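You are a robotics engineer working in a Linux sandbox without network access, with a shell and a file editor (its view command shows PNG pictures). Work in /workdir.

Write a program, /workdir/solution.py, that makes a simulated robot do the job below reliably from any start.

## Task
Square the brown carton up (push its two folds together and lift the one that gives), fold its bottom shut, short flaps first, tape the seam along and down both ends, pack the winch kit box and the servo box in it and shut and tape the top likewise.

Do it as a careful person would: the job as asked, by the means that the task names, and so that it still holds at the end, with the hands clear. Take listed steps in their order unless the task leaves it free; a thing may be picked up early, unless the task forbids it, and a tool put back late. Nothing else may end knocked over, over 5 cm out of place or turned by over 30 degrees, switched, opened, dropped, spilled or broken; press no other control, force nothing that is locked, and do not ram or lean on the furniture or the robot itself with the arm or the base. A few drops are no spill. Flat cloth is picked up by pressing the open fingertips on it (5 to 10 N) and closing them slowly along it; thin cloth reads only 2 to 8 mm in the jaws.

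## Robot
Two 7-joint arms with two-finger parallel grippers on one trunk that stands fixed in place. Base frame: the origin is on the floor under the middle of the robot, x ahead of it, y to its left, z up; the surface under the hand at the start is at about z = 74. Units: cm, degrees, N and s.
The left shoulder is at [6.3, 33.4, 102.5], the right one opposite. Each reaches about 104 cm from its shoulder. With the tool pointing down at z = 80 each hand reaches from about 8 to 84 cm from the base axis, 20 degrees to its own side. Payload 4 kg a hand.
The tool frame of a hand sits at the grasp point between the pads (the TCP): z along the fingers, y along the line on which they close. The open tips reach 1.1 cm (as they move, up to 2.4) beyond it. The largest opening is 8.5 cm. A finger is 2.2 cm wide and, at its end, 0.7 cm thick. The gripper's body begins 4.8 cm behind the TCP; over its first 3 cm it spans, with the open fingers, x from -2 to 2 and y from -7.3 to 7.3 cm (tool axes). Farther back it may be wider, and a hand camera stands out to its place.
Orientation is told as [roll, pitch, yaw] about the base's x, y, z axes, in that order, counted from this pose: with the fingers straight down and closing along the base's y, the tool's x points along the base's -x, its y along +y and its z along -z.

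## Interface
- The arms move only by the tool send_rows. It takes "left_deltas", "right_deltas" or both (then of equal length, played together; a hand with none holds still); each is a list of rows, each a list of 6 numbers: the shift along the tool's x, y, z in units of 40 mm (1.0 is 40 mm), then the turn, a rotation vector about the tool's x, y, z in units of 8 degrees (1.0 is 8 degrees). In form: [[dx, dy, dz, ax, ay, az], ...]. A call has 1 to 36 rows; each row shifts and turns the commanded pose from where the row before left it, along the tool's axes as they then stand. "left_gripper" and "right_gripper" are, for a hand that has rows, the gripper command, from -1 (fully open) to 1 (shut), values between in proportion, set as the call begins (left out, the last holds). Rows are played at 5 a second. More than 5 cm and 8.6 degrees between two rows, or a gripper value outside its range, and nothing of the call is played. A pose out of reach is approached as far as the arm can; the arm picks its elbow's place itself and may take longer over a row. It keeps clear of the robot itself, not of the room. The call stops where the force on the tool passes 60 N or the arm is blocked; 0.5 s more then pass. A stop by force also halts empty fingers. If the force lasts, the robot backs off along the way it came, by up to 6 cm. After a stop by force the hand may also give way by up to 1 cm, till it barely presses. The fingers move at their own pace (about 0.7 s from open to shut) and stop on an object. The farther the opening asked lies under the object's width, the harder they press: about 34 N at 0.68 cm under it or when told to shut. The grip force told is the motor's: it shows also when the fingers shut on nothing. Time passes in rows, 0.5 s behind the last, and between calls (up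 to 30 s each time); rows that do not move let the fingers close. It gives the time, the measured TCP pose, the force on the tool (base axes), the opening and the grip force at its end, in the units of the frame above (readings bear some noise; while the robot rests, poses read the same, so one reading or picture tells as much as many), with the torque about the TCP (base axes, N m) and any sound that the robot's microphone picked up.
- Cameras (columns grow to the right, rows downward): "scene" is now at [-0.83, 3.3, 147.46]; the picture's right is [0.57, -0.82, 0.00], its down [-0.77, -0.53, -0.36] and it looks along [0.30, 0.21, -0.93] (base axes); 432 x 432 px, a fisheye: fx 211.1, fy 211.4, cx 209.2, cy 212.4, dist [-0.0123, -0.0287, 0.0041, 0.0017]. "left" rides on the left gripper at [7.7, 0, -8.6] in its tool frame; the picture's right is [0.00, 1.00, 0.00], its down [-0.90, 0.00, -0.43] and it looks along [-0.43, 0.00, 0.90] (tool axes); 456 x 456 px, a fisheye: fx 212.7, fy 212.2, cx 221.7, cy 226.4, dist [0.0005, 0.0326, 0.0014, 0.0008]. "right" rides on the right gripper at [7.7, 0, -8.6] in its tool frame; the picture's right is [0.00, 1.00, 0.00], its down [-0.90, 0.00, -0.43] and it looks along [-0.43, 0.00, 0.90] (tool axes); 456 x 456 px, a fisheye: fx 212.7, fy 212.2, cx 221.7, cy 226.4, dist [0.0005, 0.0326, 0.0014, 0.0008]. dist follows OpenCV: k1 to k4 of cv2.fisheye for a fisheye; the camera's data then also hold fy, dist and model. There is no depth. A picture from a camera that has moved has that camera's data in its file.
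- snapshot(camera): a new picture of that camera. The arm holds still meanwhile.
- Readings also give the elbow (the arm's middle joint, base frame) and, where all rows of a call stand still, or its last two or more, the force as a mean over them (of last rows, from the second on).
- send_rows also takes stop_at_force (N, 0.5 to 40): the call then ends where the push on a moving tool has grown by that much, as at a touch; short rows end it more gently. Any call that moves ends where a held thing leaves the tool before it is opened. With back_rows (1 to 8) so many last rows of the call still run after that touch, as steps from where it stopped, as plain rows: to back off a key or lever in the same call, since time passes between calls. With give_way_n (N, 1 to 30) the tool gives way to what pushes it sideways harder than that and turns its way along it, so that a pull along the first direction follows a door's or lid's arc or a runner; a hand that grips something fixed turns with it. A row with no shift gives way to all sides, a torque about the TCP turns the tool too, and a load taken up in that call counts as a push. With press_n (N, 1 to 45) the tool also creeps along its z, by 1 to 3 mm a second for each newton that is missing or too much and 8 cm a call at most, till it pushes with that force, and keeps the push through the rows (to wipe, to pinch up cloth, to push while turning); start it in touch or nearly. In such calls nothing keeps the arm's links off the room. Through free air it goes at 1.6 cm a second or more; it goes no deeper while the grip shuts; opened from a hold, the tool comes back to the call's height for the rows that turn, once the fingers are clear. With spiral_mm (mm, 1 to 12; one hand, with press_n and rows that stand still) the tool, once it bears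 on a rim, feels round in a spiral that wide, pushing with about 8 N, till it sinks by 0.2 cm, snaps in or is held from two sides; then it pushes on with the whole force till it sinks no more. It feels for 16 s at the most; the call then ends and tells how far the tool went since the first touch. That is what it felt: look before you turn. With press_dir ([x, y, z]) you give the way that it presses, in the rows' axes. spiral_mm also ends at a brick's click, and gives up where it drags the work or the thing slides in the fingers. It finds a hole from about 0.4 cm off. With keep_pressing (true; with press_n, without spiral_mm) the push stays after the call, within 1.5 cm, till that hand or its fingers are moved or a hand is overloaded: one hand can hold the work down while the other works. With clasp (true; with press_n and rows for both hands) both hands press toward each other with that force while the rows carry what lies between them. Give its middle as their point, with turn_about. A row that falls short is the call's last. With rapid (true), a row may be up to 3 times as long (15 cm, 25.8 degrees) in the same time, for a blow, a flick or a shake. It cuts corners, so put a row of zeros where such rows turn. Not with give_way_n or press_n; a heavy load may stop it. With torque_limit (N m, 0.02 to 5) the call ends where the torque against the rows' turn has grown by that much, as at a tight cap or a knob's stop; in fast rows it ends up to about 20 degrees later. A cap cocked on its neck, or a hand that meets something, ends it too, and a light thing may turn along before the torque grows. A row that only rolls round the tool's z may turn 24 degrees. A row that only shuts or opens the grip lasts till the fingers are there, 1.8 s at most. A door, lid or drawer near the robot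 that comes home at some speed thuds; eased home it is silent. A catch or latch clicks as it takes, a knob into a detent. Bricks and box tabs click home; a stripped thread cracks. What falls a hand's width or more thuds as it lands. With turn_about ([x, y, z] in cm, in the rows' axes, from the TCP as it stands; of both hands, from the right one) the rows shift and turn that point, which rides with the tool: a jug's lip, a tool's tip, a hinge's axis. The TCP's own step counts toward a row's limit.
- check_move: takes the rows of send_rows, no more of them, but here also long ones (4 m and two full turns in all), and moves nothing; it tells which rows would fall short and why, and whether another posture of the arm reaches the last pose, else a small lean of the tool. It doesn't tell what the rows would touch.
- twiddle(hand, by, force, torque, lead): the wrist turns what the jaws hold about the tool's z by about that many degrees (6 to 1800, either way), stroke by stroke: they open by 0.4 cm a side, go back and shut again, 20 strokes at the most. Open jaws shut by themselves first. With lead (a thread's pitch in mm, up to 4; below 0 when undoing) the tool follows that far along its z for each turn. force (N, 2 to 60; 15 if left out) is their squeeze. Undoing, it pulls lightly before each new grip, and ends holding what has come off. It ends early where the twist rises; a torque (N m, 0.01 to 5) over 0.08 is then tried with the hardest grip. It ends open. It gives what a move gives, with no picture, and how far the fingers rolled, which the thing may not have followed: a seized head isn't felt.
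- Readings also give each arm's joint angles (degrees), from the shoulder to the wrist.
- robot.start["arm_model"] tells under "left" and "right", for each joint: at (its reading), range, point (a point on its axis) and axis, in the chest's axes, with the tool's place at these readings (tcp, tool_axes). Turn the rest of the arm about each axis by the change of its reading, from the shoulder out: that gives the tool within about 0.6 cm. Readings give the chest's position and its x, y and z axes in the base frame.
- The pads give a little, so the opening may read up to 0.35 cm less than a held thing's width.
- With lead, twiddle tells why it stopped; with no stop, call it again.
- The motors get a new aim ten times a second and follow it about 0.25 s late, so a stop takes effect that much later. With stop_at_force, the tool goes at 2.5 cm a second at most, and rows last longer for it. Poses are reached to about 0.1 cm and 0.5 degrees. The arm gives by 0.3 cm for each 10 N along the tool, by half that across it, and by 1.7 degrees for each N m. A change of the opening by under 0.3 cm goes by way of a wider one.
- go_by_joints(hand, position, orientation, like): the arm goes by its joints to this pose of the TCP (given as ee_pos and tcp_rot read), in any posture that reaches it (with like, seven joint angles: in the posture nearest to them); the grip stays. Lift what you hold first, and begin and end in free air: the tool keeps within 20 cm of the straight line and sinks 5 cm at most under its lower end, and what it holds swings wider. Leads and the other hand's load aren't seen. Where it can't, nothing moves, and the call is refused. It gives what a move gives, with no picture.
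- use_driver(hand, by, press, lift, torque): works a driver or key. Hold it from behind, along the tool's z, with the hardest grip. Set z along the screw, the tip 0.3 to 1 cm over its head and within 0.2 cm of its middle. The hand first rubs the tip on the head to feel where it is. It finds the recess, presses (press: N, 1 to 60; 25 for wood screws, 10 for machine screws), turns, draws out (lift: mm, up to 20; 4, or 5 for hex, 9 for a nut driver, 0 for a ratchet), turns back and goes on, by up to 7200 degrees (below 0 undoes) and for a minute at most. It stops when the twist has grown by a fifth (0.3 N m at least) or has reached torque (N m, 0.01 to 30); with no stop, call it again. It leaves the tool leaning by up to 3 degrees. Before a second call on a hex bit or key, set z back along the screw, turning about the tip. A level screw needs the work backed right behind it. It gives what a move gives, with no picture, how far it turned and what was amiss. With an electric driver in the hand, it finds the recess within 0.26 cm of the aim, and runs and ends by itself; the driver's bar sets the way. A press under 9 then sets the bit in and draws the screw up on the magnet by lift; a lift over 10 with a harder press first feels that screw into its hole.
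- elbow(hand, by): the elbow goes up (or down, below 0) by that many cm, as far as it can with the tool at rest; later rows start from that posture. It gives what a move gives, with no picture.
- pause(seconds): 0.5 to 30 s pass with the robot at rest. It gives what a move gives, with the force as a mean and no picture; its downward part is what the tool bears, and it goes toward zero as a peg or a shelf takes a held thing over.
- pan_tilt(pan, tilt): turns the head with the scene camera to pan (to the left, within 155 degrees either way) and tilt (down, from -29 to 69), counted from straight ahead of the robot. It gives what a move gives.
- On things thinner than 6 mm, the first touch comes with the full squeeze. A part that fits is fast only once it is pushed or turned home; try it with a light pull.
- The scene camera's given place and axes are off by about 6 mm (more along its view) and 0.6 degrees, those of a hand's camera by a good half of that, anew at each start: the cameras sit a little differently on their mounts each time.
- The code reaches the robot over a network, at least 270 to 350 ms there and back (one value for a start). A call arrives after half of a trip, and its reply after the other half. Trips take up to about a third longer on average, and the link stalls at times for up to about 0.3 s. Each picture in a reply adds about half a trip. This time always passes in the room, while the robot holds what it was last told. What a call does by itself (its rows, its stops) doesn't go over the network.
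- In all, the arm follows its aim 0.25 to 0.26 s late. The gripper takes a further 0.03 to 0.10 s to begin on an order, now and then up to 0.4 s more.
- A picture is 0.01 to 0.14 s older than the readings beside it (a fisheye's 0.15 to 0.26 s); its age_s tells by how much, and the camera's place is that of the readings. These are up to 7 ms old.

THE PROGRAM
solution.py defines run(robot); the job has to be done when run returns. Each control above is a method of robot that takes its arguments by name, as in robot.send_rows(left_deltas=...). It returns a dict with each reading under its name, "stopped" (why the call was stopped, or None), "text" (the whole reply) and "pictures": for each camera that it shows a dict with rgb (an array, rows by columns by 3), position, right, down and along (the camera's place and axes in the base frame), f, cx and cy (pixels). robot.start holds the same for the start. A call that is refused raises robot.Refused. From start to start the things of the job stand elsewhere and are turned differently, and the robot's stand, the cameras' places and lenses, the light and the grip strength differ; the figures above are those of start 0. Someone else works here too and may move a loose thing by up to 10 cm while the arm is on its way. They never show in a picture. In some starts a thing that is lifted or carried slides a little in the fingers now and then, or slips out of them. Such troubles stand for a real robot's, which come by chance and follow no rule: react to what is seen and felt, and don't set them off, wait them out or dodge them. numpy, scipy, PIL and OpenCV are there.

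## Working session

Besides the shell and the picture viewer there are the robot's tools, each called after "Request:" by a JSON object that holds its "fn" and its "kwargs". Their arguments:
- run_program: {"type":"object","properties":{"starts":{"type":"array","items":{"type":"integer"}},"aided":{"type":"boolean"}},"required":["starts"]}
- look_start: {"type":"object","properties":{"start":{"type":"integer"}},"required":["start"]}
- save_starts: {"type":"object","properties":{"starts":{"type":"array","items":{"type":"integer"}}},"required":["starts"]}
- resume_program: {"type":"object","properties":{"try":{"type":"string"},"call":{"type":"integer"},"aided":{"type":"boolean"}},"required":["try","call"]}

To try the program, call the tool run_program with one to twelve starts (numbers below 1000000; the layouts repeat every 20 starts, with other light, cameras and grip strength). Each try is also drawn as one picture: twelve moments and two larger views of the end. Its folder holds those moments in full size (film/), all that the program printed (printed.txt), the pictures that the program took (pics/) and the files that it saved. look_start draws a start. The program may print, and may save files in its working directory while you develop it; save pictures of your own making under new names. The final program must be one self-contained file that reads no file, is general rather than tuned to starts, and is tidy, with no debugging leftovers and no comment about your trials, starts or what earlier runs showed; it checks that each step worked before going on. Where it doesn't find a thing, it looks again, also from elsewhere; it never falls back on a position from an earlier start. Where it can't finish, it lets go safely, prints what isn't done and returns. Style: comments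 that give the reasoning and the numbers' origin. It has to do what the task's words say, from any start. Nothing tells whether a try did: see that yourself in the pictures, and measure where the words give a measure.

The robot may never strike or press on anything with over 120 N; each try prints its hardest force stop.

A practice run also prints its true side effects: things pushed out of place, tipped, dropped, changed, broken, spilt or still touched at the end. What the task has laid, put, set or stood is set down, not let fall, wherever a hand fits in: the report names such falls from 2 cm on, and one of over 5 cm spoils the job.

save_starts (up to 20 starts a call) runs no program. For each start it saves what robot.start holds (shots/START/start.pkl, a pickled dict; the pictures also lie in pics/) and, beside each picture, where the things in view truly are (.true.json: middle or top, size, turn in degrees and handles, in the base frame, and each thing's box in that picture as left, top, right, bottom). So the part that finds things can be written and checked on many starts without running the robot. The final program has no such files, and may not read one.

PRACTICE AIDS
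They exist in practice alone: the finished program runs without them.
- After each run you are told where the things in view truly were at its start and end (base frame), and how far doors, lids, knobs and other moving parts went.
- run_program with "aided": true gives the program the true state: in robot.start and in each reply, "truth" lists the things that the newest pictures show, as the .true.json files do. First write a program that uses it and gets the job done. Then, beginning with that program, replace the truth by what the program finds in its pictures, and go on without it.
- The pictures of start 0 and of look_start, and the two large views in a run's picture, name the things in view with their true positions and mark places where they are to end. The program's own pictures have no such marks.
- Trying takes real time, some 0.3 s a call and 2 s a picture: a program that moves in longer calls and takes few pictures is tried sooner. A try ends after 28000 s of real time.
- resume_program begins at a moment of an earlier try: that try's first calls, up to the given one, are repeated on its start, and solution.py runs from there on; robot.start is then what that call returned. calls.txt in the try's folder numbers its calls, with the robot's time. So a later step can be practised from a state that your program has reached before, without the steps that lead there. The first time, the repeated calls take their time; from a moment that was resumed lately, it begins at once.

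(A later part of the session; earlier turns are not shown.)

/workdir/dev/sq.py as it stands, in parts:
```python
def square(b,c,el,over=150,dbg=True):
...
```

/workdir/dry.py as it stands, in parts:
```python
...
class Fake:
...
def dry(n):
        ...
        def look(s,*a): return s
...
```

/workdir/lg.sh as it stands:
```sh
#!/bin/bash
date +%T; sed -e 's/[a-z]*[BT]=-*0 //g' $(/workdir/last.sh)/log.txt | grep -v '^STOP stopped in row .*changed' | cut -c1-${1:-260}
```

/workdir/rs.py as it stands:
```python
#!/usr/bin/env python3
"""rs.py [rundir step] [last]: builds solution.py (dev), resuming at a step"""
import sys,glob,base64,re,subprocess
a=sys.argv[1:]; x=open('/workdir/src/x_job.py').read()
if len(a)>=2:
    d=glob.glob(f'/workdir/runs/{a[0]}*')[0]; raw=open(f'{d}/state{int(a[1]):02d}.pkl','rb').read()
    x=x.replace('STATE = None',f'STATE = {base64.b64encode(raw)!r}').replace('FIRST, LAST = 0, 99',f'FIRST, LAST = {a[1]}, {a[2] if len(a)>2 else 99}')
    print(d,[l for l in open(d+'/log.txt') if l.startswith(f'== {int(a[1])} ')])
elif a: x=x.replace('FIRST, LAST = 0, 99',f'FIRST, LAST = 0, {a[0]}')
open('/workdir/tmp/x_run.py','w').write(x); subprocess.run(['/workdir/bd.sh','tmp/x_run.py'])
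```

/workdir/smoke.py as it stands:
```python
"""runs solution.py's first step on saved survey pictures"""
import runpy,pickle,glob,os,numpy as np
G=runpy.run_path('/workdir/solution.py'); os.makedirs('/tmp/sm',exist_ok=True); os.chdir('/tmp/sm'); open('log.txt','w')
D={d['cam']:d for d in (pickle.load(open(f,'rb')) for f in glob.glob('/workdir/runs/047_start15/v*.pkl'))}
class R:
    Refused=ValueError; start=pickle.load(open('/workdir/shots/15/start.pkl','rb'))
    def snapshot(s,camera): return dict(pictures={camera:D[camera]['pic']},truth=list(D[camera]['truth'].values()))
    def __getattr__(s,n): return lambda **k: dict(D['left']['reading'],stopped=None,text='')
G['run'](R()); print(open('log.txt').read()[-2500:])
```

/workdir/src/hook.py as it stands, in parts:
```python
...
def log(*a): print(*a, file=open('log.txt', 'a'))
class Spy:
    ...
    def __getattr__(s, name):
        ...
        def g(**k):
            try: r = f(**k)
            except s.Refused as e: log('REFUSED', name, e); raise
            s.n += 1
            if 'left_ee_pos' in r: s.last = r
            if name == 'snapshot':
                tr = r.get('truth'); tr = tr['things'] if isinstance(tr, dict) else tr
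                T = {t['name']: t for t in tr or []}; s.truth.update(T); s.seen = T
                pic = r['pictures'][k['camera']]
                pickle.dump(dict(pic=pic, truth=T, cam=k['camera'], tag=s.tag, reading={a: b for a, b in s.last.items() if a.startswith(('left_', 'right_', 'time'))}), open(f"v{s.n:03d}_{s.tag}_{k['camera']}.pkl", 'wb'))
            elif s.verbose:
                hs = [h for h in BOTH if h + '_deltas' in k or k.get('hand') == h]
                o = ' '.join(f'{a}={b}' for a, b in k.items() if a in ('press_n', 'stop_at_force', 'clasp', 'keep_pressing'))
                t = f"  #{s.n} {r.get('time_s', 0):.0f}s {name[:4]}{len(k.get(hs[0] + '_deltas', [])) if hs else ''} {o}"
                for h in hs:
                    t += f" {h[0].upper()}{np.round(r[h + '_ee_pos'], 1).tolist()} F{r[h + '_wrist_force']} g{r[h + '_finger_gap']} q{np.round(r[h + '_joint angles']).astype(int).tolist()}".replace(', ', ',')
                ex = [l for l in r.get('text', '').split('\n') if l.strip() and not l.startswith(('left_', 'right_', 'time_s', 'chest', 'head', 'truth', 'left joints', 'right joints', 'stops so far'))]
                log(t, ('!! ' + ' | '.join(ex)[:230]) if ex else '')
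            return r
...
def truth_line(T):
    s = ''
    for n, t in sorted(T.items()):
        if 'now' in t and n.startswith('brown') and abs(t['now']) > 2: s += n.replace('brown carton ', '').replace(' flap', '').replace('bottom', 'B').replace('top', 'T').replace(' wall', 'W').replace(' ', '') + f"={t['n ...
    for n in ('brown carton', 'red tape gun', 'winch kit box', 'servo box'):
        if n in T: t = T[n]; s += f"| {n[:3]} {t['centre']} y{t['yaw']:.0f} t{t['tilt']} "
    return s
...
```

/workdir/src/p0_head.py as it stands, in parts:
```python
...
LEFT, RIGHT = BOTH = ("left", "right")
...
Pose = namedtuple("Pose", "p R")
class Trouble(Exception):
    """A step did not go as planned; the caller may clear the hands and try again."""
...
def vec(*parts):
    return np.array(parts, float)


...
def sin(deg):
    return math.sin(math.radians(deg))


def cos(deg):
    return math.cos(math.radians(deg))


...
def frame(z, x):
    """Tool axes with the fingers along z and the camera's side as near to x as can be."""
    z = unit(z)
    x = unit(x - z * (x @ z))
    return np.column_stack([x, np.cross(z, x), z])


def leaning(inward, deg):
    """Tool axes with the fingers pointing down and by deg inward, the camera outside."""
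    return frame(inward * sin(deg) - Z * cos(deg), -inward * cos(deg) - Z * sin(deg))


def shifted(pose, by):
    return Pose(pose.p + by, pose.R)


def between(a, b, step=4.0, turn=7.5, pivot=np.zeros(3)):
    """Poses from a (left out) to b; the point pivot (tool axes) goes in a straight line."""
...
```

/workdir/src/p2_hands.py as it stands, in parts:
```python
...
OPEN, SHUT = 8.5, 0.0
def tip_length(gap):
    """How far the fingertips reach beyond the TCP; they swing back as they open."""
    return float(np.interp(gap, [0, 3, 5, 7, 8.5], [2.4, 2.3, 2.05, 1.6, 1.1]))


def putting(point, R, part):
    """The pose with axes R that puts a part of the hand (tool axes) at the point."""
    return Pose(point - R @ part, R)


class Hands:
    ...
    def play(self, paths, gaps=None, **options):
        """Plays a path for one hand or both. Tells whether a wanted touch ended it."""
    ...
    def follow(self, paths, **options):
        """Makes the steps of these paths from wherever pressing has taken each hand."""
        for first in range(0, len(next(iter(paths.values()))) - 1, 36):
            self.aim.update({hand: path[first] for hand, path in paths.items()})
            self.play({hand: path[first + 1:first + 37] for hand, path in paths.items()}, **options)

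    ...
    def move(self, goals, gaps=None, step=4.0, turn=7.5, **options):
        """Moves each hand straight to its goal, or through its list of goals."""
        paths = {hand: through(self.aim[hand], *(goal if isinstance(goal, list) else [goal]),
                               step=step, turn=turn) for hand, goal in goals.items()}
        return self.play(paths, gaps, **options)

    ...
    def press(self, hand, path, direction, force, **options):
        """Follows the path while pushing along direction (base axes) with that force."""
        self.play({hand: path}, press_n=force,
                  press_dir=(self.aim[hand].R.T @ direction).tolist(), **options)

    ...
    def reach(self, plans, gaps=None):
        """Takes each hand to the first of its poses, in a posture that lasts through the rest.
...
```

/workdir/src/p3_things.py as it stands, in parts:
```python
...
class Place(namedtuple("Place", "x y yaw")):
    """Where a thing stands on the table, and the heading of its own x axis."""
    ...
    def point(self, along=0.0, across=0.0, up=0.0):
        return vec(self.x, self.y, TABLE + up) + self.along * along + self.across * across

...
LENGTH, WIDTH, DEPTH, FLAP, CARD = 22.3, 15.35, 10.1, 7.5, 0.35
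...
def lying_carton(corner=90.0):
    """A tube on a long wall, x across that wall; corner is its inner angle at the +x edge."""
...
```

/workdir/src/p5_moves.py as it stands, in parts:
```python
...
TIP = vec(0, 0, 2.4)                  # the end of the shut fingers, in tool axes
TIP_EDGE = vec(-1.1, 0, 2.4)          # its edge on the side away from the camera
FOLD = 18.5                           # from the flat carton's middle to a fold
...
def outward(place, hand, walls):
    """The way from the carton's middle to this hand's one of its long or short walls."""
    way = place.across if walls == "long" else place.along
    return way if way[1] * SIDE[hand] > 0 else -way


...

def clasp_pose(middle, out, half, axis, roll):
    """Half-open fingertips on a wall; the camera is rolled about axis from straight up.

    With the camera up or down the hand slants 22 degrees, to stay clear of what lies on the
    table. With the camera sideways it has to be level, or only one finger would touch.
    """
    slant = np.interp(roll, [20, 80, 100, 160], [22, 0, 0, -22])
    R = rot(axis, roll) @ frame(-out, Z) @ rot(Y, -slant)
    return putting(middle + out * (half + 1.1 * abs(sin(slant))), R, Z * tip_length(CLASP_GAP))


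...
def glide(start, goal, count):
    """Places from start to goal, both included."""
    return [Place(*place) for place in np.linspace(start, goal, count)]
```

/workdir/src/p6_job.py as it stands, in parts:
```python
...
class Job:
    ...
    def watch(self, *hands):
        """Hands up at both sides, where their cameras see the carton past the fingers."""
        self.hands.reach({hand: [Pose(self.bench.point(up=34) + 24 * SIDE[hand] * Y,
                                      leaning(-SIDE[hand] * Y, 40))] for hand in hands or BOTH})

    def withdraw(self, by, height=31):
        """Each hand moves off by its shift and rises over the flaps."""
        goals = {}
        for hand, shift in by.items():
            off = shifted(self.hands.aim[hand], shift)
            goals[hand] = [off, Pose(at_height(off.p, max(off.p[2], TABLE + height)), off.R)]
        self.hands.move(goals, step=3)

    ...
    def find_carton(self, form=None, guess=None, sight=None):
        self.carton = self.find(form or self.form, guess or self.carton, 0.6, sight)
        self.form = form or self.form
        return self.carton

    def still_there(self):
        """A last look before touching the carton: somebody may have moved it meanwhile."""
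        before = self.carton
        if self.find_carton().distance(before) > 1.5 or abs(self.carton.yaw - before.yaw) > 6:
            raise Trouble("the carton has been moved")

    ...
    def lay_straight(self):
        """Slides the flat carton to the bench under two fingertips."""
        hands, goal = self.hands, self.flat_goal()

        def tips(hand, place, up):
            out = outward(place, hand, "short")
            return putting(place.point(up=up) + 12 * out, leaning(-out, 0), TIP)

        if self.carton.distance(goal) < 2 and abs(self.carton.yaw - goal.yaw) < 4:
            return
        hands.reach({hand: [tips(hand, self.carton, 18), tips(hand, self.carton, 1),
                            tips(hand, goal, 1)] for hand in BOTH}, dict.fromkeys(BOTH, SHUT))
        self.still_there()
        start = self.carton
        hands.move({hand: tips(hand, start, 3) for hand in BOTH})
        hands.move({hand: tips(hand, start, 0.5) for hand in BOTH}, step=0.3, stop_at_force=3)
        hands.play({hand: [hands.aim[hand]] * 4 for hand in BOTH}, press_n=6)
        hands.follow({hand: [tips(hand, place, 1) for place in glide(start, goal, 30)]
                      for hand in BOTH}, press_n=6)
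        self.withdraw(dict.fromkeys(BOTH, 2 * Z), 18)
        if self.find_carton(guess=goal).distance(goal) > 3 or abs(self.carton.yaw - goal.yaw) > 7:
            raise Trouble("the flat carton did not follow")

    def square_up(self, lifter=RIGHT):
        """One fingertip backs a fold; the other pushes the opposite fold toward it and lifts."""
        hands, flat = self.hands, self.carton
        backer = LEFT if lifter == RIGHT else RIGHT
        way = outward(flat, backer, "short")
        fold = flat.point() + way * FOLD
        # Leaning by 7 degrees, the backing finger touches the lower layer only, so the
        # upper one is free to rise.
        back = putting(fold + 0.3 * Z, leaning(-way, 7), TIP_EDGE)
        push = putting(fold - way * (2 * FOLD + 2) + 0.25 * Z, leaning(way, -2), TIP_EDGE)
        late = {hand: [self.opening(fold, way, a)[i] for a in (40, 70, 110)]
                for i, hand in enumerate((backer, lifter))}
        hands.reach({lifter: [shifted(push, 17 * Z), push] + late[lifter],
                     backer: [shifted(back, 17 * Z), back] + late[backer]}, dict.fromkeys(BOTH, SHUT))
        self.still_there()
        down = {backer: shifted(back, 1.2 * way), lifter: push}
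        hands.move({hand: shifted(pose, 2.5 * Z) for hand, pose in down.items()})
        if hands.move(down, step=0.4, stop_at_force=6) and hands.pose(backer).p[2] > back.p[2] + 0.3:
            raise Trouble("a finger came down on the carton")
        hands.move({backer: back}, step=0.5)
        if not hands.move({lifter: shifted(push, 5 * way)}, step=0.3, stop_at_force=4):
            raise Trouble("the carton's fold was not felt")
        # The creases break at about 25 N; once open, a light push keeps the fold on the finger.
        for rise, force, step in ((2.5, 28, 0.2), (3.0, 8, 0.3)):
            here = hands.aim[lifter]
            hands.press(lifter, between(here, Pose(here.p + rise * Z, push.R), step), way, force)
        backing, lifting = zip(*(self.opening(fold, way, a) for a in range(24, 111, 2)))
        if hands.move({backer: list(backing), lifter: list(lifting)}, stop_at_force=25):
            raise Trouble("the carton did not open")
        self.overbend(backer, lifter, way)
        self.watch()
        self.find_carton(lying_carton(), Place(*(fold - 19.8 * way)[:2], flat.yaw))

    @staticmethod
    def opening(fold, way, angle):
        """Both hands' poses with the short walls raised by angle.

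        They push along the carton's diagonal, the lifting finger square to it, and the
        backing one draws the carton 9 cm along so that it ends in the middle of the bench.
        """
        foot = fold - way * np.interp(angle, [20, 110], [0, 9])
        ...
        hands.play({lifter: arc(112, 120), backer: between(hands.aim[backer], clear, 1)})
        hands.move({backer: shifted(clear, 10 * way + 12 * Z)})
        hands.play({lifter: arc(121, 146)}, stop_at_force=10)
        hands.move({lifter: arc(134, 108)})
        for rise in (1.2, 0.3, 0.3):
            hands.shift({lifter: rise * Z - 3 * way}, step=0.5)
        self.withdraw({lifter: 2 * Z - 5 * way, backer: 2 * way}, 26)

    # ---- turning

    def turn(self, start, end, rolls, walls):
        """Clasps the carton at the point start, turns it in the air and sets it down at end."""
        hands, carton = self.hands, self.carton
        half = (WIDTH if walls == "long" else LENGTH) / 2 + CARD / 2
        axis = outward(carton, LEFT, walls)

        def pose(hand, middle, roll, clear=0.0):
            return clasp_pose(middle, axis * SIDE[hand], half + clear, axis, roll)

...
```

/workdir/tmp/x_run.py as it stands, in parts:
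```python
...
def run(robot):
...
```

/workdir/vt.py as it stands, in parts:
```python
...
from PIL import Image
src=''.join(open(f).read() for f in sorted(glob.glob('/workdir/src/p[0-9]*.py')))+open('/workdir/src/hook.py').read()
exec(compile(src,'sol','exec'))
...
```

Request:
{"fn": "run_program", "kwargs": {"starts": [12,15], "aided": true}}

```text
start 12: the program ran to its end; ended at 122 s after 52 calls; force stops 0; side effects: none; picture: runs/051_start12/film.png
truly, at the start (base frame, cm): brown carton middle [45.1, -6.7, 74.2], turned -95.0 degrees; winch kit box middle [37.9, 28.0, 76.2], turned 30.0 degrees; brown carton inside top [40.6, -6.3, 81.8], turned -95.0 degrees; servo box middle [63.9, 11.1, 75.8], turned 85.0 degrees; brown carton back top flap middle [52.7, -22.4, 75.1], turned to 0.0 degrees (shut 90.0, open 0.0); brown carton back wall middle [43.8, -21.6, 75.1], turned to 178.0 degrees (shut 90.0, open 0.0); brown carton front top flap middle [53.9, -7.4, 74.2], turned to 0.0 degrees (shut 90.0, open 0.0); brown carton left top flap middle [53.8, -3.9, 74.8], turned to 0.0 degrees (shut 90.0, open 0.0); brown carton back bottom flap middle [35.0, -20.9, 75.1], turned to 0.0 degrees (shut 90.0, open 0.0); brown carton left wall middle [45.4, -3.2, 74.8], turned to 2.0 degrees (shut 90.0, open 0.0); brown carton front bottom flap middle [36.2, -6.0, 74.2], turned to 0.0 degrees (shut 90.0, open 0.0); brown carton left bottom flap middle [36.9, -2.5, 74.8], turned to 0.0 degrees (shut 90.0, open 0.0); carton leaflet middle [82.1, -16.5, 87.3], turned -84.0 degrees; red tape gun middle [48.0, -48.9, 76.9], turned 14.0 degrees; teal club t-shirt middle [80.1, 28.1, 77.8]
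truly, at the end (base frame, cm): brown carton middle [43.1, -9.9, 74.2], turned -90.0 degrees; winch kit box middle [37.9, 28.0, 76.2], turned 30.0 degrees; brown carton inside top [38.6, -9.9, 81.8], turned -90.0 degrees; servo box middle [63.9, 11.1, 75.8], turned 85.0 degrees; brown carton back wall middle [43.1, -23.9, 79.9], turned to 159.1 degrees (shut 90.0, open 0.0); brown carton back top flap middle [52.0, -23.9, 79.9], turned to 0.0 degrees (shut 90.0, open 0.0); brown carton back bottom flap middle [34.2, -23.9, 79.9], turned to 0.0 degrees (shut 90.0, open 0.0); brown carton right wall middle [43.1, -28.0, 76.9], turned to 20.9 degrees (shut 90.0, open 0.0); red tape gun middle [48.0, -48.9, 76.9], turned 14.0 degrees; brown carton right top flap middle [51.6, -28.0, 76.9], turned to -0.0 degrees (shut 90.0, open 0.0); brown carton right bottom flap middle [34.6, -28.0, 76.9], turned to -0.0 degrees (shut 90.0, open 0.0); brown carton left wall middle [43.1, -5.9, 77.2], turned to 20.9 degrees (shut 90.0, open 0.0); brown carton left bottom flap middle [34.6, -5.9, 77.2], turned to 0.0 degrees (shut 90.0, open 0.0); brown carton left top flap middle [51.5, -5.8, 77.2], turned to 0.0 degrees (shut 90.0, open 0.0); brown carton front bottom flap middle [34.2, -9.9, 74.2], turned to 0.1 degrees (shut 90.0, open 0.0); brown carton front top flap middle [51.9, -9.9, 74.2], turned to 0.1 degrees (shut 90.0, open 0.0)
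truly, parts that move: brown carton back top flap turns from 90 (shut) to 0 (open) degrees: 0 at the start, 0 to 0 on the way, 0 at the end; brown carton back wall turns from 90 (shut) to 0 (open) degrees: 178 at the start, 84.8 to 178 on the way, 159.1 at the end; brown carton front top flap turns from 90 (shut) to 0 (open) degrees: 0 at the start, 0 to 0.1 on the way, 0.1 at the end; brown carton left top flap turns from 90 (shut) to 0 (open) degrees: 0 at the start, 0 to 0 on the way, 0 at the end; brown carton back bottom flap turns from 90 (shut) to 0 (open) degrees: 0 at the start, 0 to 0 on the way, 0 at the end; brown carton left wall turns from 90 (shut) to 0 (open) degrees: 2 at the start, 2 to 95.2 on the way, 20.9 at the end; brown carton front bottom flap turns from 90 (shut) to 0 (open) degrees: 0 at the start, 0 to 0.1 on the way, 0.1 at the end; brown carton left bottom flap turns from 90 (shut) to 0 (open) degrees: 0 at the start, 0 to 0 on the way, 0 at the end

start 15: the program ran to its end; ended at 110 s after 53 calls; force stops 0; side effects: none; picture: runs/051_start15/film.png
truly, at the start (base frame, cm): winch kit box middle [32.4, -7.8, 76.2], turned 12.0 degrees; brown carton inside top [43.2, -25.2, 81.8], turned -81.0 degrees; servo box middle [48.7, -4.5, 75.8], turned 142.0 degrees; brown carton back wall middle [50.0, -39.3, 75.1], turned to 178.0 degrees (shut 90.0, open 0.0); brown carton back top flap middle [58.8, -37.9, 75.1], turned to 0.0 degrees (shut 90.0, open 0.0); brown carton back bottom flap middle [41.2, -40.7, 75.1], turned to 0.0 degrees (shut 90.0, open 0.0); red tape gun middle [45.6, -65.6, 76.9], turned 5.0 degrees; carton leaflet middle [73.7, -33.7, 87.3], turned -87.0 degrees; brown carton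 left bottom flap middle [38.7, -22.4, 74.8], turned to 0.0 degrees (shut 90.0, open 0.0); brown carton left wall middle [47.1, -21.0, 74.8], turned to 2.0 degrees (shut 90.0, open 0.0); brown carton front bottom flap middle [38.9, -25.9, 74.2], turned to 0.0 degrees (shut 90.0, open 0.0); brown carton left top flap middle [55.5, -19.7, 74.8], turned to 0.0 degrees (shut 90.0, open 0.0); brown carton front top flap middle [56.4, -23.1, 74.2], turned to 0.0 degrees (shut 90.0, open 0.0); teal club t-shirt middle [75.4, -75.6, 77.5]
truly, at the end (base frame, cm): brown carton middle [40.2, -9.5, 74.2], turned -89.0 degrees; winch kit box middle [32.2, 20.0, 76.2], turned 11.0 degrees; brown carton inside top [35.7, -9.6, 81.8], turned -89.0 degrees; servo box middle [49.4, 15.9, 75.8], turned 141.0 degrees; brown carton back wall middle [40.4, -24.5, 75.1], turned to 178.0 degrees (shut 90.0, open 0.0); brown carton left wall middle [40.1, -6.0, 74.8], turned to 2.0 degrees (shut 90.0, open 0.0); brown carton back bottom flap middle [31.6, -24.6, 75.1], turned to 0.0 degrees (shut 90.0, open 0.0); brown carton left bottom flap middle [31.7, -6.1, 74.8], turned to 0.0 degrees (shut 90.0, open 0.0); brown carton back top flap middle [49.3, -24.3, 75.1], turned to 0.0 degrees (shut 90.0, open 0.0); brown carton left top flap middle [48.6, -5.8, 74.8], turned to 0.0 degrees (shut 90.0, open 0.0); brown carton front bottom flap middle [31.3, -9.6, 74.2], turned to 0.1 degrees (shut 90.0, open 0.0); brown carton front top flap middle [49.1, -9.4, 74.2], turned to 0.1 degrees (shut 90.0, open 0.0); carton leaflet middle [73.7, -33.7, 87.3], turned -87.0 degrees; teal club t-shirt middle [75.1, 13.2, 77.8]; red tape gun middle [45.6, -65.6, 76.9], turned 5.0 degrees
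truly, parts that move: brown carton back wall turns from 90 (shut) to 0 (open) degrees: 178 at the start, 178 to 178 on the way, 178 at the end; brown carton back top flap turns from 90 (shut) to 0 (open) degrees: 0 at the start, 0 to 0 on the way, 0 at the end; brown carton back bottom flap turns from 90 (shut) to 0 (open) degrees: 0 at the start, 0 to 0 on the way, 0 at the end; brown carton left bottom flap turns from 90 (shut) to 0 (open) degrees: 0 at the start, 0 to 0 on the way, 0 at the end; brown carton left wall turns from 90 (shut) to 0 (open) degrees: 2 at the start, 2 to 2 on the way, 2 at the end; brown carton front bottom flap turns from 90 (shut) to 0 (open) degrees: 0 at the start, 0 to 0.1 on the way, 0.1 at the end; brown carton left top flap turns from 90 (shut) to 0 (open) degrees: 0 at the start, 0 to 0 on the way, 0 at the end; brown carton front top flap turns from 90 (shut) to 0 (open) degrees: 0 at the start, 0 to 0.1 on the way, 0.1 at the end
```

```bash
cd /workdir && cat > lg.py <<'E'
#!/usr/bin/env python3
"""lg.py run[_start] [steps a-b] [-v]: log digest"""
import sys,glob,re
a=[x for x in sys.argv[1:] if x!='-v']; v='-v' in sys.argv
lo,hi=(map(int,(a[1].split('-')*2)[:2]) if len(a)>1 else (0,99))
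for d in sorted(glob.glob(f'/workdir/runs/{a[0]}*')):
    if '_start' in a[0] and not d.endswith(a[0]): continue
    print('#####',d[14:]); st=0
    for l in open(d+'/log.txt'):
        l=l.rstrip(); m=re.match(r'== (\d+)',l)
        if m: st=int(m[1])
        if not(lo<=st<=hi) and not l.startswith('FAILED'): continue
        if l.startswith('  #'):
            if not v: continue
            l=re.sub(r'!! stopped: stopped in row (\d+) of (\d+)[^|]*?(grew|changed)[^|]*',r'!T\1/\2',l).replace('stop_at_force','saf').replace('press_n','pr')
        if 'SEE' in l:
            k=l.split()[1][:3]; head,t=l.split('TRUE'); parts=t.split('|')
            l=head+(parts[0] if k=='car' else '')+''.join(p for p in parts[1:] if p.strip().startswith({'car':'bro','tap':'red'}.get(k,k)))
        print(l[:250])
E
chmod +x lg.py; ./lg.py 051
```

```text
##### 051_start12
== 0 find the things call 0 t=0
  search carton 0
  SEE#7 carton 44.79,-13.81,85.1 q0.91 t0.5   backW=178  bro [45.1, -6.7, 74.2] y-95 t0 
  SEE#7 carton 44.50,-13.97,85.5 q0.94 t0.2   backW=178  bro [45.1, -6.7, 74.2] y-95 t0 
  search tape gun 0
  SEE#7 tape gun 48.12,-48.96,14.7 q0.81 t1.3   red [48.0, -48.9, 76.9] y14 t0 
  search winch kit box 0
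  SEE#7 winch kit box 38.04,28.61,392.1 q0.52 t1.5   win [37.9, 28.0, 76.2] y30 t0 
  search servo box 0
  SEE#7 servo box 64.58,11.42,83.5 q0.67 t1.4   ser [63.9, 11.1, 75.8] y85 t0
== 1 make room call 7 t=28
  SEE#11 carton 44.56,-14.01,85.5 q0.94 t0.2   backW=178  bro [45.1, -6.7, 74.2] y-95 t0 
== 2 lay the flat carton straight call 11 t=36
  SEE#15 carton 44.53,-14.16,85.1 q0.97 t0.2   backW=178 
  SEE#23 carton 43.41,-13.03,90.0 q0.96 t0.2   backW=178 
== 3 square the carton up call 23 t=57
  SEE#27 carton 43.46,-12.67,90.4 q0.95 t0.2   backW=178  bro [43.4, -5.5, 74.2] y-90 t0 
  search carton 0.52
  SEE#49 carton 40.48,-20.07,0.7 q0.56 t0.5   backW=159 leftW=21 rightW=21  bro [43.1, -9.9, 74.2] y-90 t0 
FAILED square the carton up Trouble('the carton is not seen as it should be')
backW=159 leftW=21 rightW=21 | bro [43.1, -9.9, 74.2] y-90 t0 | red [48.0, -48.9, 76.9] y14 t0 | win [37.9, 28.0, 76.2] y30 t0 | ser [63.9, 11.1, 75.8] y85 t0
##### 051_start15
== 0 find the things call 0 t=0
  search carton 0
  SEE#6 carton 49.27,-32.04,99.0 q0.93 t0.5   backW=178 
  SEE#6 carton 49.26,-31.98,98.9 q0.94 t0.2   backW=178 
  search tape gun 0
  SEE#6 tape gun 45.79,-65.66,364.4 q0.80 t1.2   red [45.6, -65.6, 76.9] y5 t0 
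  search winch kit box 0
  SEE#6 winch kit box 32.05,-7.71,370.4 q0.49 t1.1   win [32.4, -7.8, 76.2] y12 t0 
  search servo box 0
  SEE#6 servo box 49.12,-4.03,144.1 q0.52 t1.1   ser [48.7, -4.5, 75.8] y142 t0
== 1 make room call 6 t=18
  SEE#12 winch kit box 32.62,-7.65,371.5 q0.68 t0.2   win [32.4, -7.8, 76.2] y12 t0 
  SEE#25 servo box 49.00,-4.26,141.2 q0.51 t0.2   ser [48.7, -4.5, 75.8] y142 t0
  SEE#38 carton 48.95,-32.06,98.6 q0.94 t0.2   backW=178  bro [47.6, -24.5, 74.2] y-81 t0 
== 2 lay the flat carton straight call 38 t=84
  SEE#42 carton 48.99,-31.82,99.4 q0.96 t0.2   backW=178 
  SEE#50 carton 40.50,-16.99,91.3 q0.95 t0.2   backW=178  bro [40.2, -9.5, 74.2] y-89 t0 
FAILED lay the flat carton straight Trouble('the flat carton did not follow')
backW=178 | bro [40.2, -9.5, 74.2] y-89 t0 | red [45.6, -65.6, 76.9] y5 t0 | win [32.2, 20.0, 76.2] y11 t0 | ser [49.4, 15.9, 75.8] y141 t0
```

```bash
cd /workdir && ./lg.py 051_start12 3 -v | cut -c1-230; ./lg.py 051_start15 2 -v | tail -9| cut -c1-200; grep -E "^\[(up|45|70|90|110|down|120|at)|^C|^<" runs/014*/log.txt | cut -c1-200
```

```text
##### 051_start12
== 3 square the carton up call 23 t=57
  #24 60s send3  L[43.5,7.0,93.3] F[-0.4,-0.1,-1.0] g0.0 q[9,27,-31,98,10,54,-132] R[43.4,-34.5,93.6] F[-0.4,-0.1,-0.1] g0.0 q[-21,19,-25,108,11,55,-100]
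  SEE#27 carton 43.46,-12.67,90.4 q0.95 t0.2   backW=178  bro [43.4, -5.5, 74.2] y-90 t0 
  #28 63s send4  L[43.2,8.0,79.0] F[-0.6,-0.1,-0.3] g0.0 q[13,40,-24,108,18,31,-136] R[43.4,-34.9,79.1] F[0.2,-0.1,-0.6] g0.0 q[-14,34,-17,119,24,30,-111]
  #29 66s send7 saf=6 L[43.3,8.1,76.6] F[-0.3,-0.5,0.2] g0.0 q[15,43,-22,109,18,28,-137] R[43.5,-34.3,76.9] F[1.0,0.2,-0.3] g0.0 q[-10,37,-14,120,25,26,-114]
  #30 67s send3  L[43.6,6.9,76.7] F[-0.2,0.2,0.3] g0.0 q[16,43,-22,108,18,29,-137]
  #31 70s send17 saf=4 R[43.6,-32.2,76.9] F[0.3,-0.4,-1.0] g0.0 q[-7,37,-14,120,25,26,-117] !! stopped in row 10 (right hand): the force on the tool changed by as much as was asked; the commanded pose now lies on the row's line, a
  #32 73s send13 pr=28 R[43.4,-30.4,79.4] F[-0.6,-25.9,1.4] g0.0 q[-4,34,-15,118,22,32,-118]
  #33 76s send10 pr=8 R[43.6,-30.9,82.3] F[0.6,-6.6,0.0] g0.0 q[-10,30,-19,117,19,35,-112]
  #34 85s send36 saf=25 L[43.4,0.3,76.8] F[-0.1,3.6,-0.9] g0.0 q[1,51,-37,112,13,12,-126] R[43.3,-22.2,92.5] F[0.4,-4.0,0.5] g0.0 q[32,35,-10,96,34,79,-147]
  #35 87s send8 saf=25 L[43.4,-0.9,76.8] F[1.0,0.0,0.2] g0.0 q[-11,61,-48,115,16,4,-118] R[43.3,-19.4,91.3] F[0.7,0.9,0.0] g0.0 q[37,40,-9,92,34,84,-150]
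  #36 91s send15 saf=3 R[43.4,-19.4,88.4] F[-0.1,0.4,0.0] g0.0 q[37,42,-9,93,35,80,-152]
  #37 93s send6  L[43.6,3.4,78.3] F[0.0,0.3,-0.2] g0.0 q[-19,60,-51,117,17,8,-115] R[43.3,-17.2,87.1] F[-1.1,-1.3,0.6] g0.0 q[39,45,-9,90,34,81,-153]
  #38 95s send4  L[43.4,12.9,90.1] F[-0.1,-0.1,-0.6] g0.0 q[-44,51,-70,116,14,31,-113]
  #39 99s send16 saf=10 R[43.4,-12.0,82.5] F[-0.5,-0.6,1.2] g0.0 q[43,53,-9,82,33,82,-156]
  #40 103s send17  R[43.4,-20.1,88.4] F[0.2,0.0,0.4] g0.0 q[36,42,-9,94,35,79,-152]
  #41 105s send7  R[43.3,-23.0,89.7] F[-0.5,1.0,0.1] g0.0 q[34,39,-8,98,36,78,-150]
  #42 108s send7  R[43.5,-26.1,89.9] F[0.6,0.0,0.3] g0.0 q[31,37,-7,101,37,75,-149]
  #43 110s send7  R[43.4,-29.0,90.2] F[0.4,-0.8,-0.1] g0.0 q[28,35,-8,104,39,73,-148]
  #44 112s send5  L[43.1,15.1,100.2] F[-0.2,0.2,-0.2] g0.0 q[-54,44,-83,109,8,47,-114] R[43.3,-33.9,100.0] F[-0.5,-0.4,-0.2] g0.0 q[23,23,-6,102,38,80,-134]
  #45 115s go_b0  L[43.0,10.0,108.0] F[-0.7,-0.6,0.2] g0.0 q[-29,16,-43,100,-32,63,-88]
  #46 118s send11  L[42.9,10.0,108.0] F[-0.7,-0.4,-1.0] g0.0 q[-30,15,-43,101,-33,63,-88] R[43.2,-38.1,108.0] F[0.2,-0.4,0.1] g0.0 q[-34,21,0,88,-32,96,-52]
  search carton 0.52
  SEE#49 carton 40.48,-20.07,0.7 q0.56 t0.5   backW=159 leftW=21 rightW=21  bro [43.1, -9.9, 74.2] y-90 t0 
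FAILED square the carton up Trouble('the carton is not seen as it should be')
backW=159 leftW=21 rightW=21 | bro [43.1, -9.9, 74.2] y-90 t0 | red [48.0, -48.9, 76.9] y14 t0 | win [37.9, 28.0, 76.2] y30 t0 | ser [63.9, 11.1, 75.8] y85 t0
  SEE#42 carton 48.99,-31.82,99.4 q0.96 t0.2   backW=178 
  #43 93s send4  L[47.2,-20.1,79.3] F[0.7,0.4,-0.1] g0.01 q[45,65,-21,46,20,71,-160] R[50.6,-43.5,79.5] F[-1.0,0.0,-0.3] g0.02 q[4,41,27,104,-27,42,-44]
  #44 96s send9 saf=3 L[47.2,-20.1,77.4] F[-0.2,-0.3,1.1] g0.01 q[45,67,-20,47,20,69,-160] R[51.0,-43.6,77.6] F[0.0,0.5,1.2] g0.02 q[4,43,26,104,-28,40,-42] !! stopped in row 9 (left hand): the force 
  #45 98s send4 pr=6 L[47.2,-20.1,77.4] F[-1.8,3.0,6.1] g0.01 q[45,67,-20,47,20,69,-160] R[51.0,-43.6,77.6] F[-0.6,0.8,5.4] g0.02 q[3,43,26,104,-28,40,-42]
  #46 104s send29 pr=6 L[38.8,-0.9,77.2] F[0.6,-2.7,5.1] g0.01 q[33,44,-19,101,22,37,-156] R[38.6,-24.7,77.6] F[1.7,-0.8,6.3] g0.02 q[34,34,27,128,-36,26,-68]
  #47 106s send6  L[38.8,-0.8,91.7] F[-0.4,1.0,0.4] g0.01 q[29,32,-25,92,15,59,-149] R[38.4,-24.6,91.9] F[-0.7,0.6,0.0] g0.02 q[50,16,44,119,-14,51,-88]
  SEE#50 carton 40.50,-16.99,91.3 q0.95 t0.2   backW=178  bro [40.2, -9.5, 74.2] y-89 t0 
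FAILED lay the flat carton straight Trouble('the flat carton did not follow')
backW=178 | bro [40.2, -9.5, 74.2] y-89 t0 | red [45.6, -65.6, 76.9] y5 t0 | win [32.2, 20.0, 76.2] y11 t0 | ser [49.4, 15.9, 75.8] y141 t0
<d3> backB=0 backT=0 backW=45 frontB=0 frontT=0 leftB=0 leftT=0 leftW=135 rightB=-0 rightT=-0 rightW=135 | [44.4, -14.9, 74.2] yaw -95.0 tilt 0
[120] #3 L [47.2, 13.0, 90.1] F[-0.3, -0.2, 0.8] g0.03 R [44.3, -17.2, 89.5] F[-0.1, 0.0, 1.1] g0.02
<> backB=0 backT=0 backW=56 frontB=0 frontT=0 leftB=0 leftT=0 leftW=124 rightB=-0 rightT=-0 rightW=124 | [44.5, -15.0, 74.2] yaw -95.0 tilt 0
<> backB=0 backT=0 backW=72 frontB=0 frontT=0 leftB=0 leftT=0 leftW=108 rightB=-0 | [44.4, -15.1, 74.2] yaw -95.0 tilt 0
<> backB=0 backT=0 backW=84 frontB=0 frontT=0 leftB=0 leftT=0 leftW=96 rightB=-0 | [44.4, -15.1, 74.2] yaw -95.0 tilt 0
<> backB=0 backT=0 backW=94 frontB=0 frontT=0 leftB=0 leftT=0 leftW=86 rightB=-0 | [44.4, -15.1, 74.2] yaw -95.0 tilt 0
<> backB=0 backT=0 backW=94 frontB=0 frontT=0 leftB=0 leftT=0 leftW=86 rightB=-0 | [44.4, -15.1, 74.2] yaw -95.0 tilt 0
<d4> backB=0 backT=0 backW=94 frontB=0 frontT=0 leftB=0 leftT=0 leftW=86 rightB=-0 | [44.4, -15.1, 74.2] yaw -95.0 tilt 0
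<> backB=0 backT=0 backW=94 frontB=0 frontT=0 leftB=0 leftT=0 leftW=86 rightB=-0 | [44.4, -15.1, 74.2] yaw -95.0 tilt 0
```

```bash
cd /workdir; cut -c1-200 runs/013*/log.txt | grep -v "^TEXT\|^enter" | sed 's/[a-z]*[BT]=-*0 //g' | head -40; ls runs/051_start12/film; cat runs/051_start12/calls.txt | sed -n 30,38p | cut -c1-150
```

```text
[at] #7 L [46.2, 5.8, 76.5] F[0.1, 1.1, 3.6] g0.01 R [42.7, -34.5, 76.6] F[-0.8, -0.9, -0.2] g0.0
STOP stopped in row 7 (right hand): the force on the tool changed by as muc
[up] #9 L [46.5, 7.4, 76.5] F[1.7, 22.9, 4.4] g0.01 R [42.8, -31.4, 79.2] F[-2.0, -24.9, 3.3] g0.0
[up] #10 L [46.4, 6.5, 76.5] F[0.9, 8.6, 1.5] g0.01 R [42.8, -31.9, 82.1] F[-0.7, -7.0, 0.7] g0.0
<u> backW=159 leftW=21 | [45.1, -5.9, 74.4] yaw -95.0 tilt 1
C -35.18828880128685 6.398574249550762
[45] #11 L [46.1, 3.6, 76.5] F[0.8, 4.0, -1.6] g0.01 R [43.2, -30.9, 88.1] F[0.0, -3.6, 0.5] g0.0
<a45> backW=138 leftW=42 | [44.9, -8.9, 74.8] yaw -94.0 tilt 3
[70] #12 L [45.9, 1.4, 76.5] F[0.4, 2.8, -0.6] g0.01 R [43.2, -27.6, 91.6] F[0.4, -1.9, 1.3] g0.0
<a70> backW=112 leftW=68 | [44.7, -11.2, 74.6] yaw -95.0 tilt 2
[90] #13 L [45.7, -0.2, 76.7] F[0.0, 1.3, -1.2] g0.01 R [43.6, -23.9, 92.3] F[-0.8, -2.8, 0.3] g0.0
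<a90> backW=89 leftW=91 | [44.5, -13.4, 74.7] yaw -95.0 tilt 1
[110] #14 L [45.7, -1.2, 76.6] F[0.3, 0.6, 0.3] g0.01 R [44.0, -20.6, 91.7] F[-0.8, 0.3, 7.6] g0.0
<a110> backW=75 leftW=105 | [44.4, -15.2, 74.2] yaw -95.0 tilt 0
STOP stopped in row 3 (right hand): the force on the tool changed by as muc
[down] #15 L [45.7, -1.2, 76.6] F[0.4, -0.1, -0.5] g0.01 R [44.0, -20.5, 91.7] F[0.7, -0.2, 3.2] g0.0
<d1> backW=75 leftW=105 | [44.4, -15.2, 74.2] yaw -95.0 tilt 0
[120] #16 L [46.0, 2.8, 78.1] F[0.7, -0.4, 0.4] g0.01 R [44.2, -17.9, 90.7] F[0.9, 3.5, 11.3] g0.0
<d2> backW=64 leftW=116 rightW=116 | [44.4, -15.2, 74.2] yaw -95.0 tilt 0
LAG right 3.1 [40.9, 51.4, -7.8, 77.0, 31.5, 91.4, -154.9] 
[over] #18 L [47.1, 13.0, 90.7] F[-0.8, 0.2, 1.0] g0.01 R [44.6, -14.1, 87.7] F[2.6, -13.4, 46.7] g0.0
<d3> backW=45 leftW=135 rightW=135 | [44.4, -15.7, 74.2] yaw -95.0 tilt 0
STOP stopped in row 3 (right hand): the force on the tool passed its limit 
[off] #20 L [47.1, 13.0, 90.6] F[0.9, -0.1, -0.5] g0.01 R [44.0, -22.2, 90.8] F[-0.6, 1.6, 3.6] g0.0
<d4> backW=66 leftW=114 rightW=114 | [44.3, -18.9, 74.2] yaw -94.0 tilt 0
00_0s.png
01_27s.png
02_36s.png
03_40s.png
04_55s.png
05_60s.png
06_66s.png
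07_85s.png
08_99s.png
09_112s.png
10_118s.png
11_122s.png
30 67.1 s send_rows
31 69.9 s send_rows
32 73.3 s send_rows
33 76.2 s send_rows
34 84.7 s send_rows
35 87.1 s send_rows
36 91.0 s send_rows
37 93.0 s send_rows
38 94.8 s send_rows
```

View /workdir/runs/051_start12/film.png

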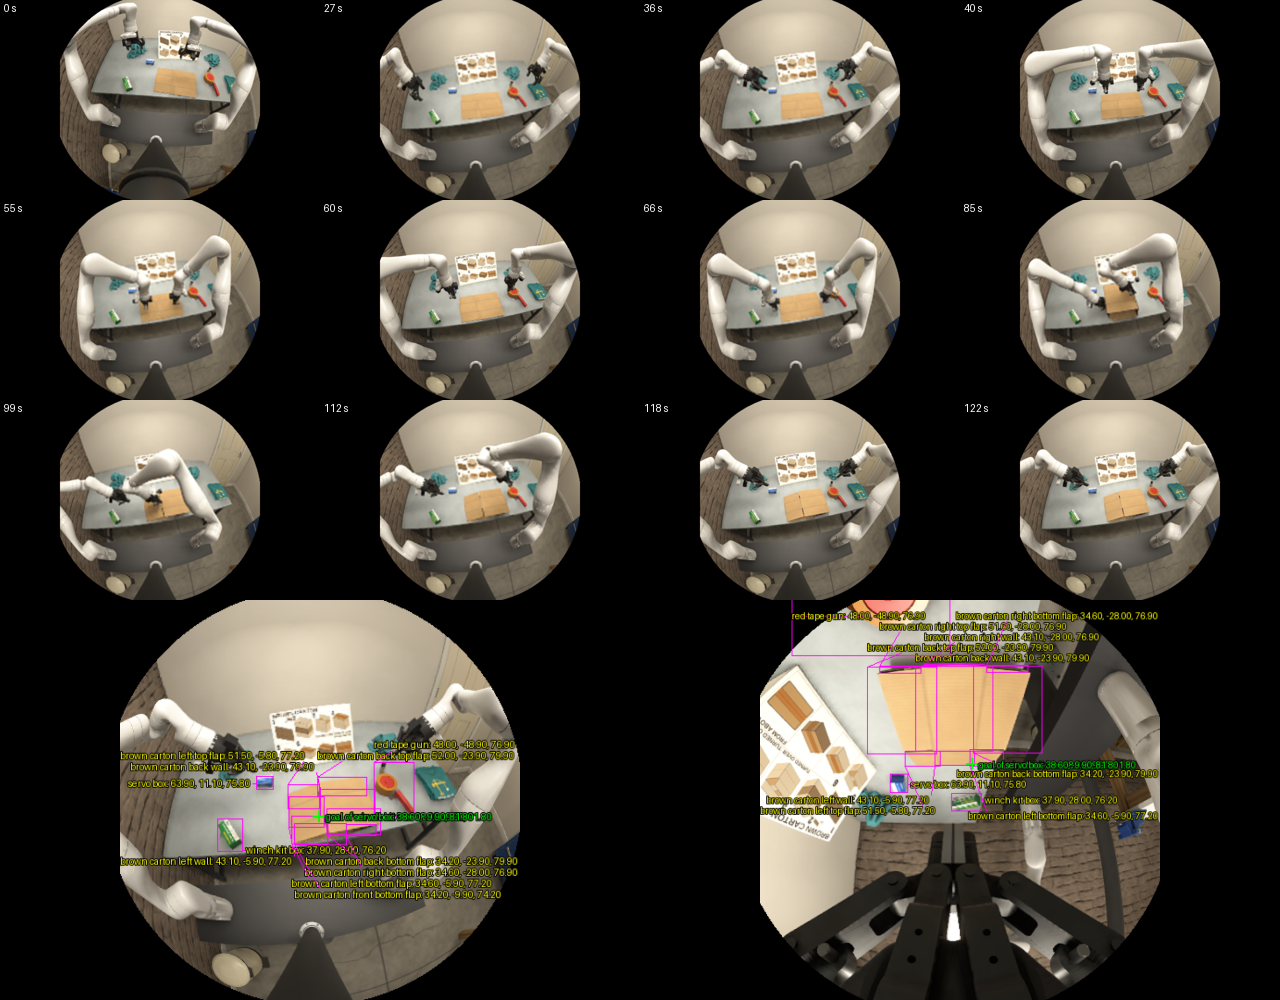

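```bash
cd /workdir
python3 - <<'E'
s=open('src/p6_job.py').read()
a=s.index('    def square_up('); b=s.index('    # ---- turning')
s=s[:a]+'''    def square_up(self, lifter=RIGHT):
        """One fingertip backs a fold; the other hand pushes the opposite fold in and lifts it.

        Card springs back: only when bent on to about 135 degrees does the tube rest square.
        """
        hands, flat = self.hands, self.carton
        backer = LEFT if lifter == RIGHT else RIGHT
        way = outward(flat, backer, "short")
        tube = Opening(flat.point() + way * FOLD, way)
        back, push = tube.backing(0), tube.hook(tube.fold - way * (2 * FOLD + 2) + 0.45 * Z)
        clear = [shifted(tube.backing(112), 4 * way + 1.5 * Z),
                 putting(tube.fold + 6 * way + 14 * Z, leaning(-way, 25), TIP)]
        hands.reach({lifter: [shifted(push, 17 * Z), push, tube.lifting(70), tube.lifting(135)],
                     backer: [shifted(back, 17 * Z), back, tube.backing(70)] + clear},
                    {lifter: Opening.GAP, backer: SHUT})
        self.still_there()
        down = {backer: shifted(back, 1.2 * way), lifter: push}
        hands.move({hand: shifted(pose, 2.5 * Z) for hand, pose in down.items()})
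        if hands.move(down, step=0.4, stop_at_force=6) and hands.pose(backer).p[2] > back.p[2] + 0.3:
            raise Trouble("a finger came down on the carton")
        hands.move({backer: back, lifter: push}, step=0.5)
        if not hands.move({lifter: shifted(push, 5 * way)}, step=0.3, stop_at_force=4):
            raise Trouble("the carton's fold was not felt")
        # The creases break at about 25 N; once open, a light push keeps the fold on the finger.
        for rise, force, step in ((2.5, 28, 0.2), (3.0, 8, 0.3)):
            here = hands.aim[lifter]
            hands.press(lifter, between(here, Pose(here.p + rise * Z, push.R), step), way, force)
            self.eyes.look("scene")  #DEV
        angles = np.arange(24, 113, 2.5)
        if hands.move({backer: list(map(tube.backing, angles)),
                       lifter: list(map(tube.lifting, angles))}, stop_at_force=25):
            raise Trouble("the carton did not open")
        self.eyes.look("scene")  #DEV
        hands.play({lifter: [tube.lifting(a) for a in range(113, 121)],
                    backer: between(hands.aim[backer], clear[0], 0.8)})
        hands.move({backer: clear[1]})
        self.eyes.look("scene")  #DEV
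        hands.play({lifter: [tube.lifting(a) for a in np.arange(121, 141, 1.2)]}, stop_at_force=12)
        self.eyes.look("scene")  #DEV
        hands.move({lifter: [tube.lifting(a) for a in range(130, 84, -2)]})
        self.eyes.look("scene")  #DEV
        self.withdraw({lifter: 3 * Z - 2 * way, backer: 2 * way}, 26)
        self.watch()
        self.find_carton(lying_carton(), Place(*(tube.fold - 19 * way)[:2], flat.yaw))

'''+s[b:]
s=s.replace('''        hands.play({hand: [hands.aim[hand]] * 4 for hand in BOTH}, press_n=6)
        hands.follow({hand: [tips(hand, place, 1) for place in glide(start, goal, 30)]
                      for hand in BOTH}, press_n=6)''','''        hands.play({hand: [hands.aim[hand]] * 4 for hand in BOTH}, press_n=11)
        hands.follow({hand: [tips(hand, place, 1) for place in glide(start, goal, 30)]
                      for hand in BOTH}, press_n=11)''')
open('src/p6_job.py','w').write(s)
s=open('src/p5_moves.py').read()
s=s.replace('''def clasp_pose(''','''class Opening:
    """Both hands' poses while the flat tube opens and its short walls rise by an angle.

    way runs from the fold that gives to the backed one. The backing finger draws the tube
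    9 cm along as it opens, so that its middle stays where it is.
    """

    GAP, LEAN = 4.5, 25.0

    def __init__(self, fold, way):
        self.fold, self.way = fold, way

    def foot(self, angle):
        return self.fold - self.way * np.interp(angle, [20, 110], [0, 9])

    def backing(self, angle):
        """Leaning by 7 degrees, the finger touches the lower layer only and leaves the upper one
        free to rise; later it leans out of the overhanging wall's way."""
        lean = np.interp(angle, [70, 110], [7, 40])
        out = np.interp(angle, [45, 90, 115], [0, 0.35, 1])
        return putting(self.foot(angle) + self.way * out + Z * (0.1 + 2.2 * sin(lean)),
                       leaning(-self.way, lean), TIP_EDGE)

    def hook(self, point):
        """Half-open fingers astride the rising fold, with the outer pad's end at the point."""
        R = frame(self.way * sin(self.LEAN) - Z * cos(self.LEAN), X - self.way * self.way[0])
        outer = -np.sign(R[:, 1] @ self.way) * self.GAP / 2
        return putting(point, R, vec(0, outer, tip_length(self.GAP)))

    def lifting(self, angle):
        """The outer finger pushes the short wall and the inner one bears on the top wall,
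        so the fold cannot slip out from between them."""
        crease = (self.foot(angle) + Z * CARD / 2
                  + WIDTH * (Z * sin(angle) - self.way * cos(angle)) - self.way * 22)
        below = np.interp(angle, [24, 55], [0.7, self.GAP * sin(self.LEAN)]) - CARD / 2
        slope = max(angle, 90 - self.LEAN)
        return self.hook(crease - Z * below + self.way * (below * cos(slope) - CARD / 2) / sin(slope))


def clasp_pose(''')
open('src/p5_moves.py','w').write(s)
s=open('src/hook.py').read()
s=s.replace("                pic = r['pictures'][k['camera']]\n","                pic = r['pictures'][k['camera']]\n                if k['camera'] == 'scene': log(f'  #{s.n} look', truth_line({a: b for a, b in T.items() if a.startswith('brown')}))\n")
open('src/hook.py','w').write(s)
E
./rs.py 051_start12 3 6
```

```text
/workdir/runs/051_start12 ['== 3 square the carton up call 23 t=57\n']
```

Request:
{"fn": "resume_program", "kwargs": {"try": "051_start12", "call": 23, "aided": true}}

```text
start 12: the program ran to its end; ended at 88 s after 17 calls; force stops 0; side effects: carton back is still touched; carton left is still touched; carton right is still touched; picture: runs/052_start12/film.png
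truly, at the start (base frame, cm): brown carton middle [45.1, -6.7, 74.2], turned -95.0 degrees; winch kit box middle [37.9, 28.0, 76.2], turned 30.0 degrees; brown carton inside top [40.6, -6.3, 81.8], turned -95.0 degrees; servo box middle [63.9, 11.1, 75.8], turned 85.0 degrees; brown carton back top flap middle [52.7, -22.4, 75.1], turned to 0.0 degrees (shut 90.0, open 0.0); brown carton back wall middle [43.8, -21.6, 75.1], turned to 178.0 degrees (shut 90.0, open 0.0); brown carton front top flap middle [53.9, -7.4, 74.2], turned to 0.0 degrees (shut 90.0, open 0.0); brown carton left top flap middle [53.8, -3.9, 74.8], turned to 0.0 degrees (shut 90.0, open 0.0); brown carton back bottom flap middle [35.0, -20.9, 75.1], turned to 0.0 degrees (shut 90.0, open 0.0); brown carton left wall middle [45.4, -3.2, 74.8], turned to 2.0 degrees (shut 90.0, open 0.0); brown carton front bottom flap middle [36.2, -6.0, 74.2], turned to 0.0 degrees (shut 90.0, open 0.0); brown carton left bottom flap middle [36.9, -2.5, 74.8], turned to 0.0 degrees (shut 90.0, open 0.0); carton leaflet middle [82.1, -16.5, 87.3], turned -84.0 degrees; red tape gun middle [48.0, -48.9, 76.9], turned 14.0 degrees; teal club t-shirt middle [80.1, 28.1, 77.8]
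truly, at the end (base frame, cm): brown carton middle [43.4, -7.5, 78.9], turned -90.0 degrees; winch kit box middle [37.9, 28.0, 76.2], turned 30.0 degrees; brown carton inside top [38.9, -4.1, 85.8], turned -90.0 degrees; servo box middle [63.9, 11.1, 75.8], turned 85.0 degrees; brown carton right wall middle [43.4, -24.0, 87.2], turned to 2.0 degrees (shut 90.0, open 0.0); brown carton back wall middle [43.4, -20.6, 86.3], turned to 178.0 degrees (shut 90.0, open 0.0); brown carton left wall middle [43.4, -4.0, 78.0], turned to 2.0 degrees (shut 90.0, open 0.0); brown carton right top flap middle [51.9, -24.0, 87.2], turned to -0.0 degrees (shut 90.0, open 0.0); brown carton back top flap middle [52.3, -20.5, 86.3], turned to 0.0 degrees (shut 90.0, open 0.0); brown carton back bottom flap middle [34.5, -20.6, 86.3], turned to 0.0 degrees (shut 90.0, open 0.0); brown carton left top flap middle [51.8, -4.0, 78.0], turned to 0.0 degrees (shut 90.0, open 0.0); brown carton left bottom flap middle [34.9, -4.0, 78.0], turned to 0.0 degrees (shut 90.0, open 0.0); brown carton front top flap middle [52.2, -7.4, 78.9], turned to 0.0 degrees (shut 90.0, open 0.0); brown carton front bottom flap middle [34.5, -7.5, 78.9], turned to 0.0 degrees (shut 90.0, open 0.0); red tape gun middle [48.0, -48.9, 76.9], turned 14.0 degrees; carton leaflet middle [82.1, -16.5, 87.3], turned -84.0 degrees
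truly, parts that move: brown carton back top flap turns from 90 (shut) to 0 (open) degrees: 0 at the start, 0 to 0 on the way, 0 at the end; brown carton back wall turns from 90 (shut) to 0 (open) degrees: 178 at the start, 177.8 to 178 on the way, 178 at the end; brown carton front top flap turns from 90 (shut) to 0 (open) degrees: 0 at the start, 0 to 0 on the way, 0 at the end; brown carton left top flap turns from 90 (shut) to 0 (open) degrees: 0 at the start, 0 to 0 on the way, 0 at the end; brown carton back bottom flap turns from 90 (shut) to 0 (open) degrees: 0 at the start, 0 to 0 on the way, 0 at the end; brown carton left wall turns from 90 (shut) to 0 (open) degrees: 2 at the start, 2 to 2.2 on the way, 2 at the end; brown carton front bottom flap turns from 90 (shut) to 0 (open) degrees: 0 at the start, 0 to 0.1 on the way, 0 at the end; brown carton left bottom flap turns from 90 (shut) to 0 (open) degrees: 0 at the start, 0 to 0 on the way, 0 at the end
```

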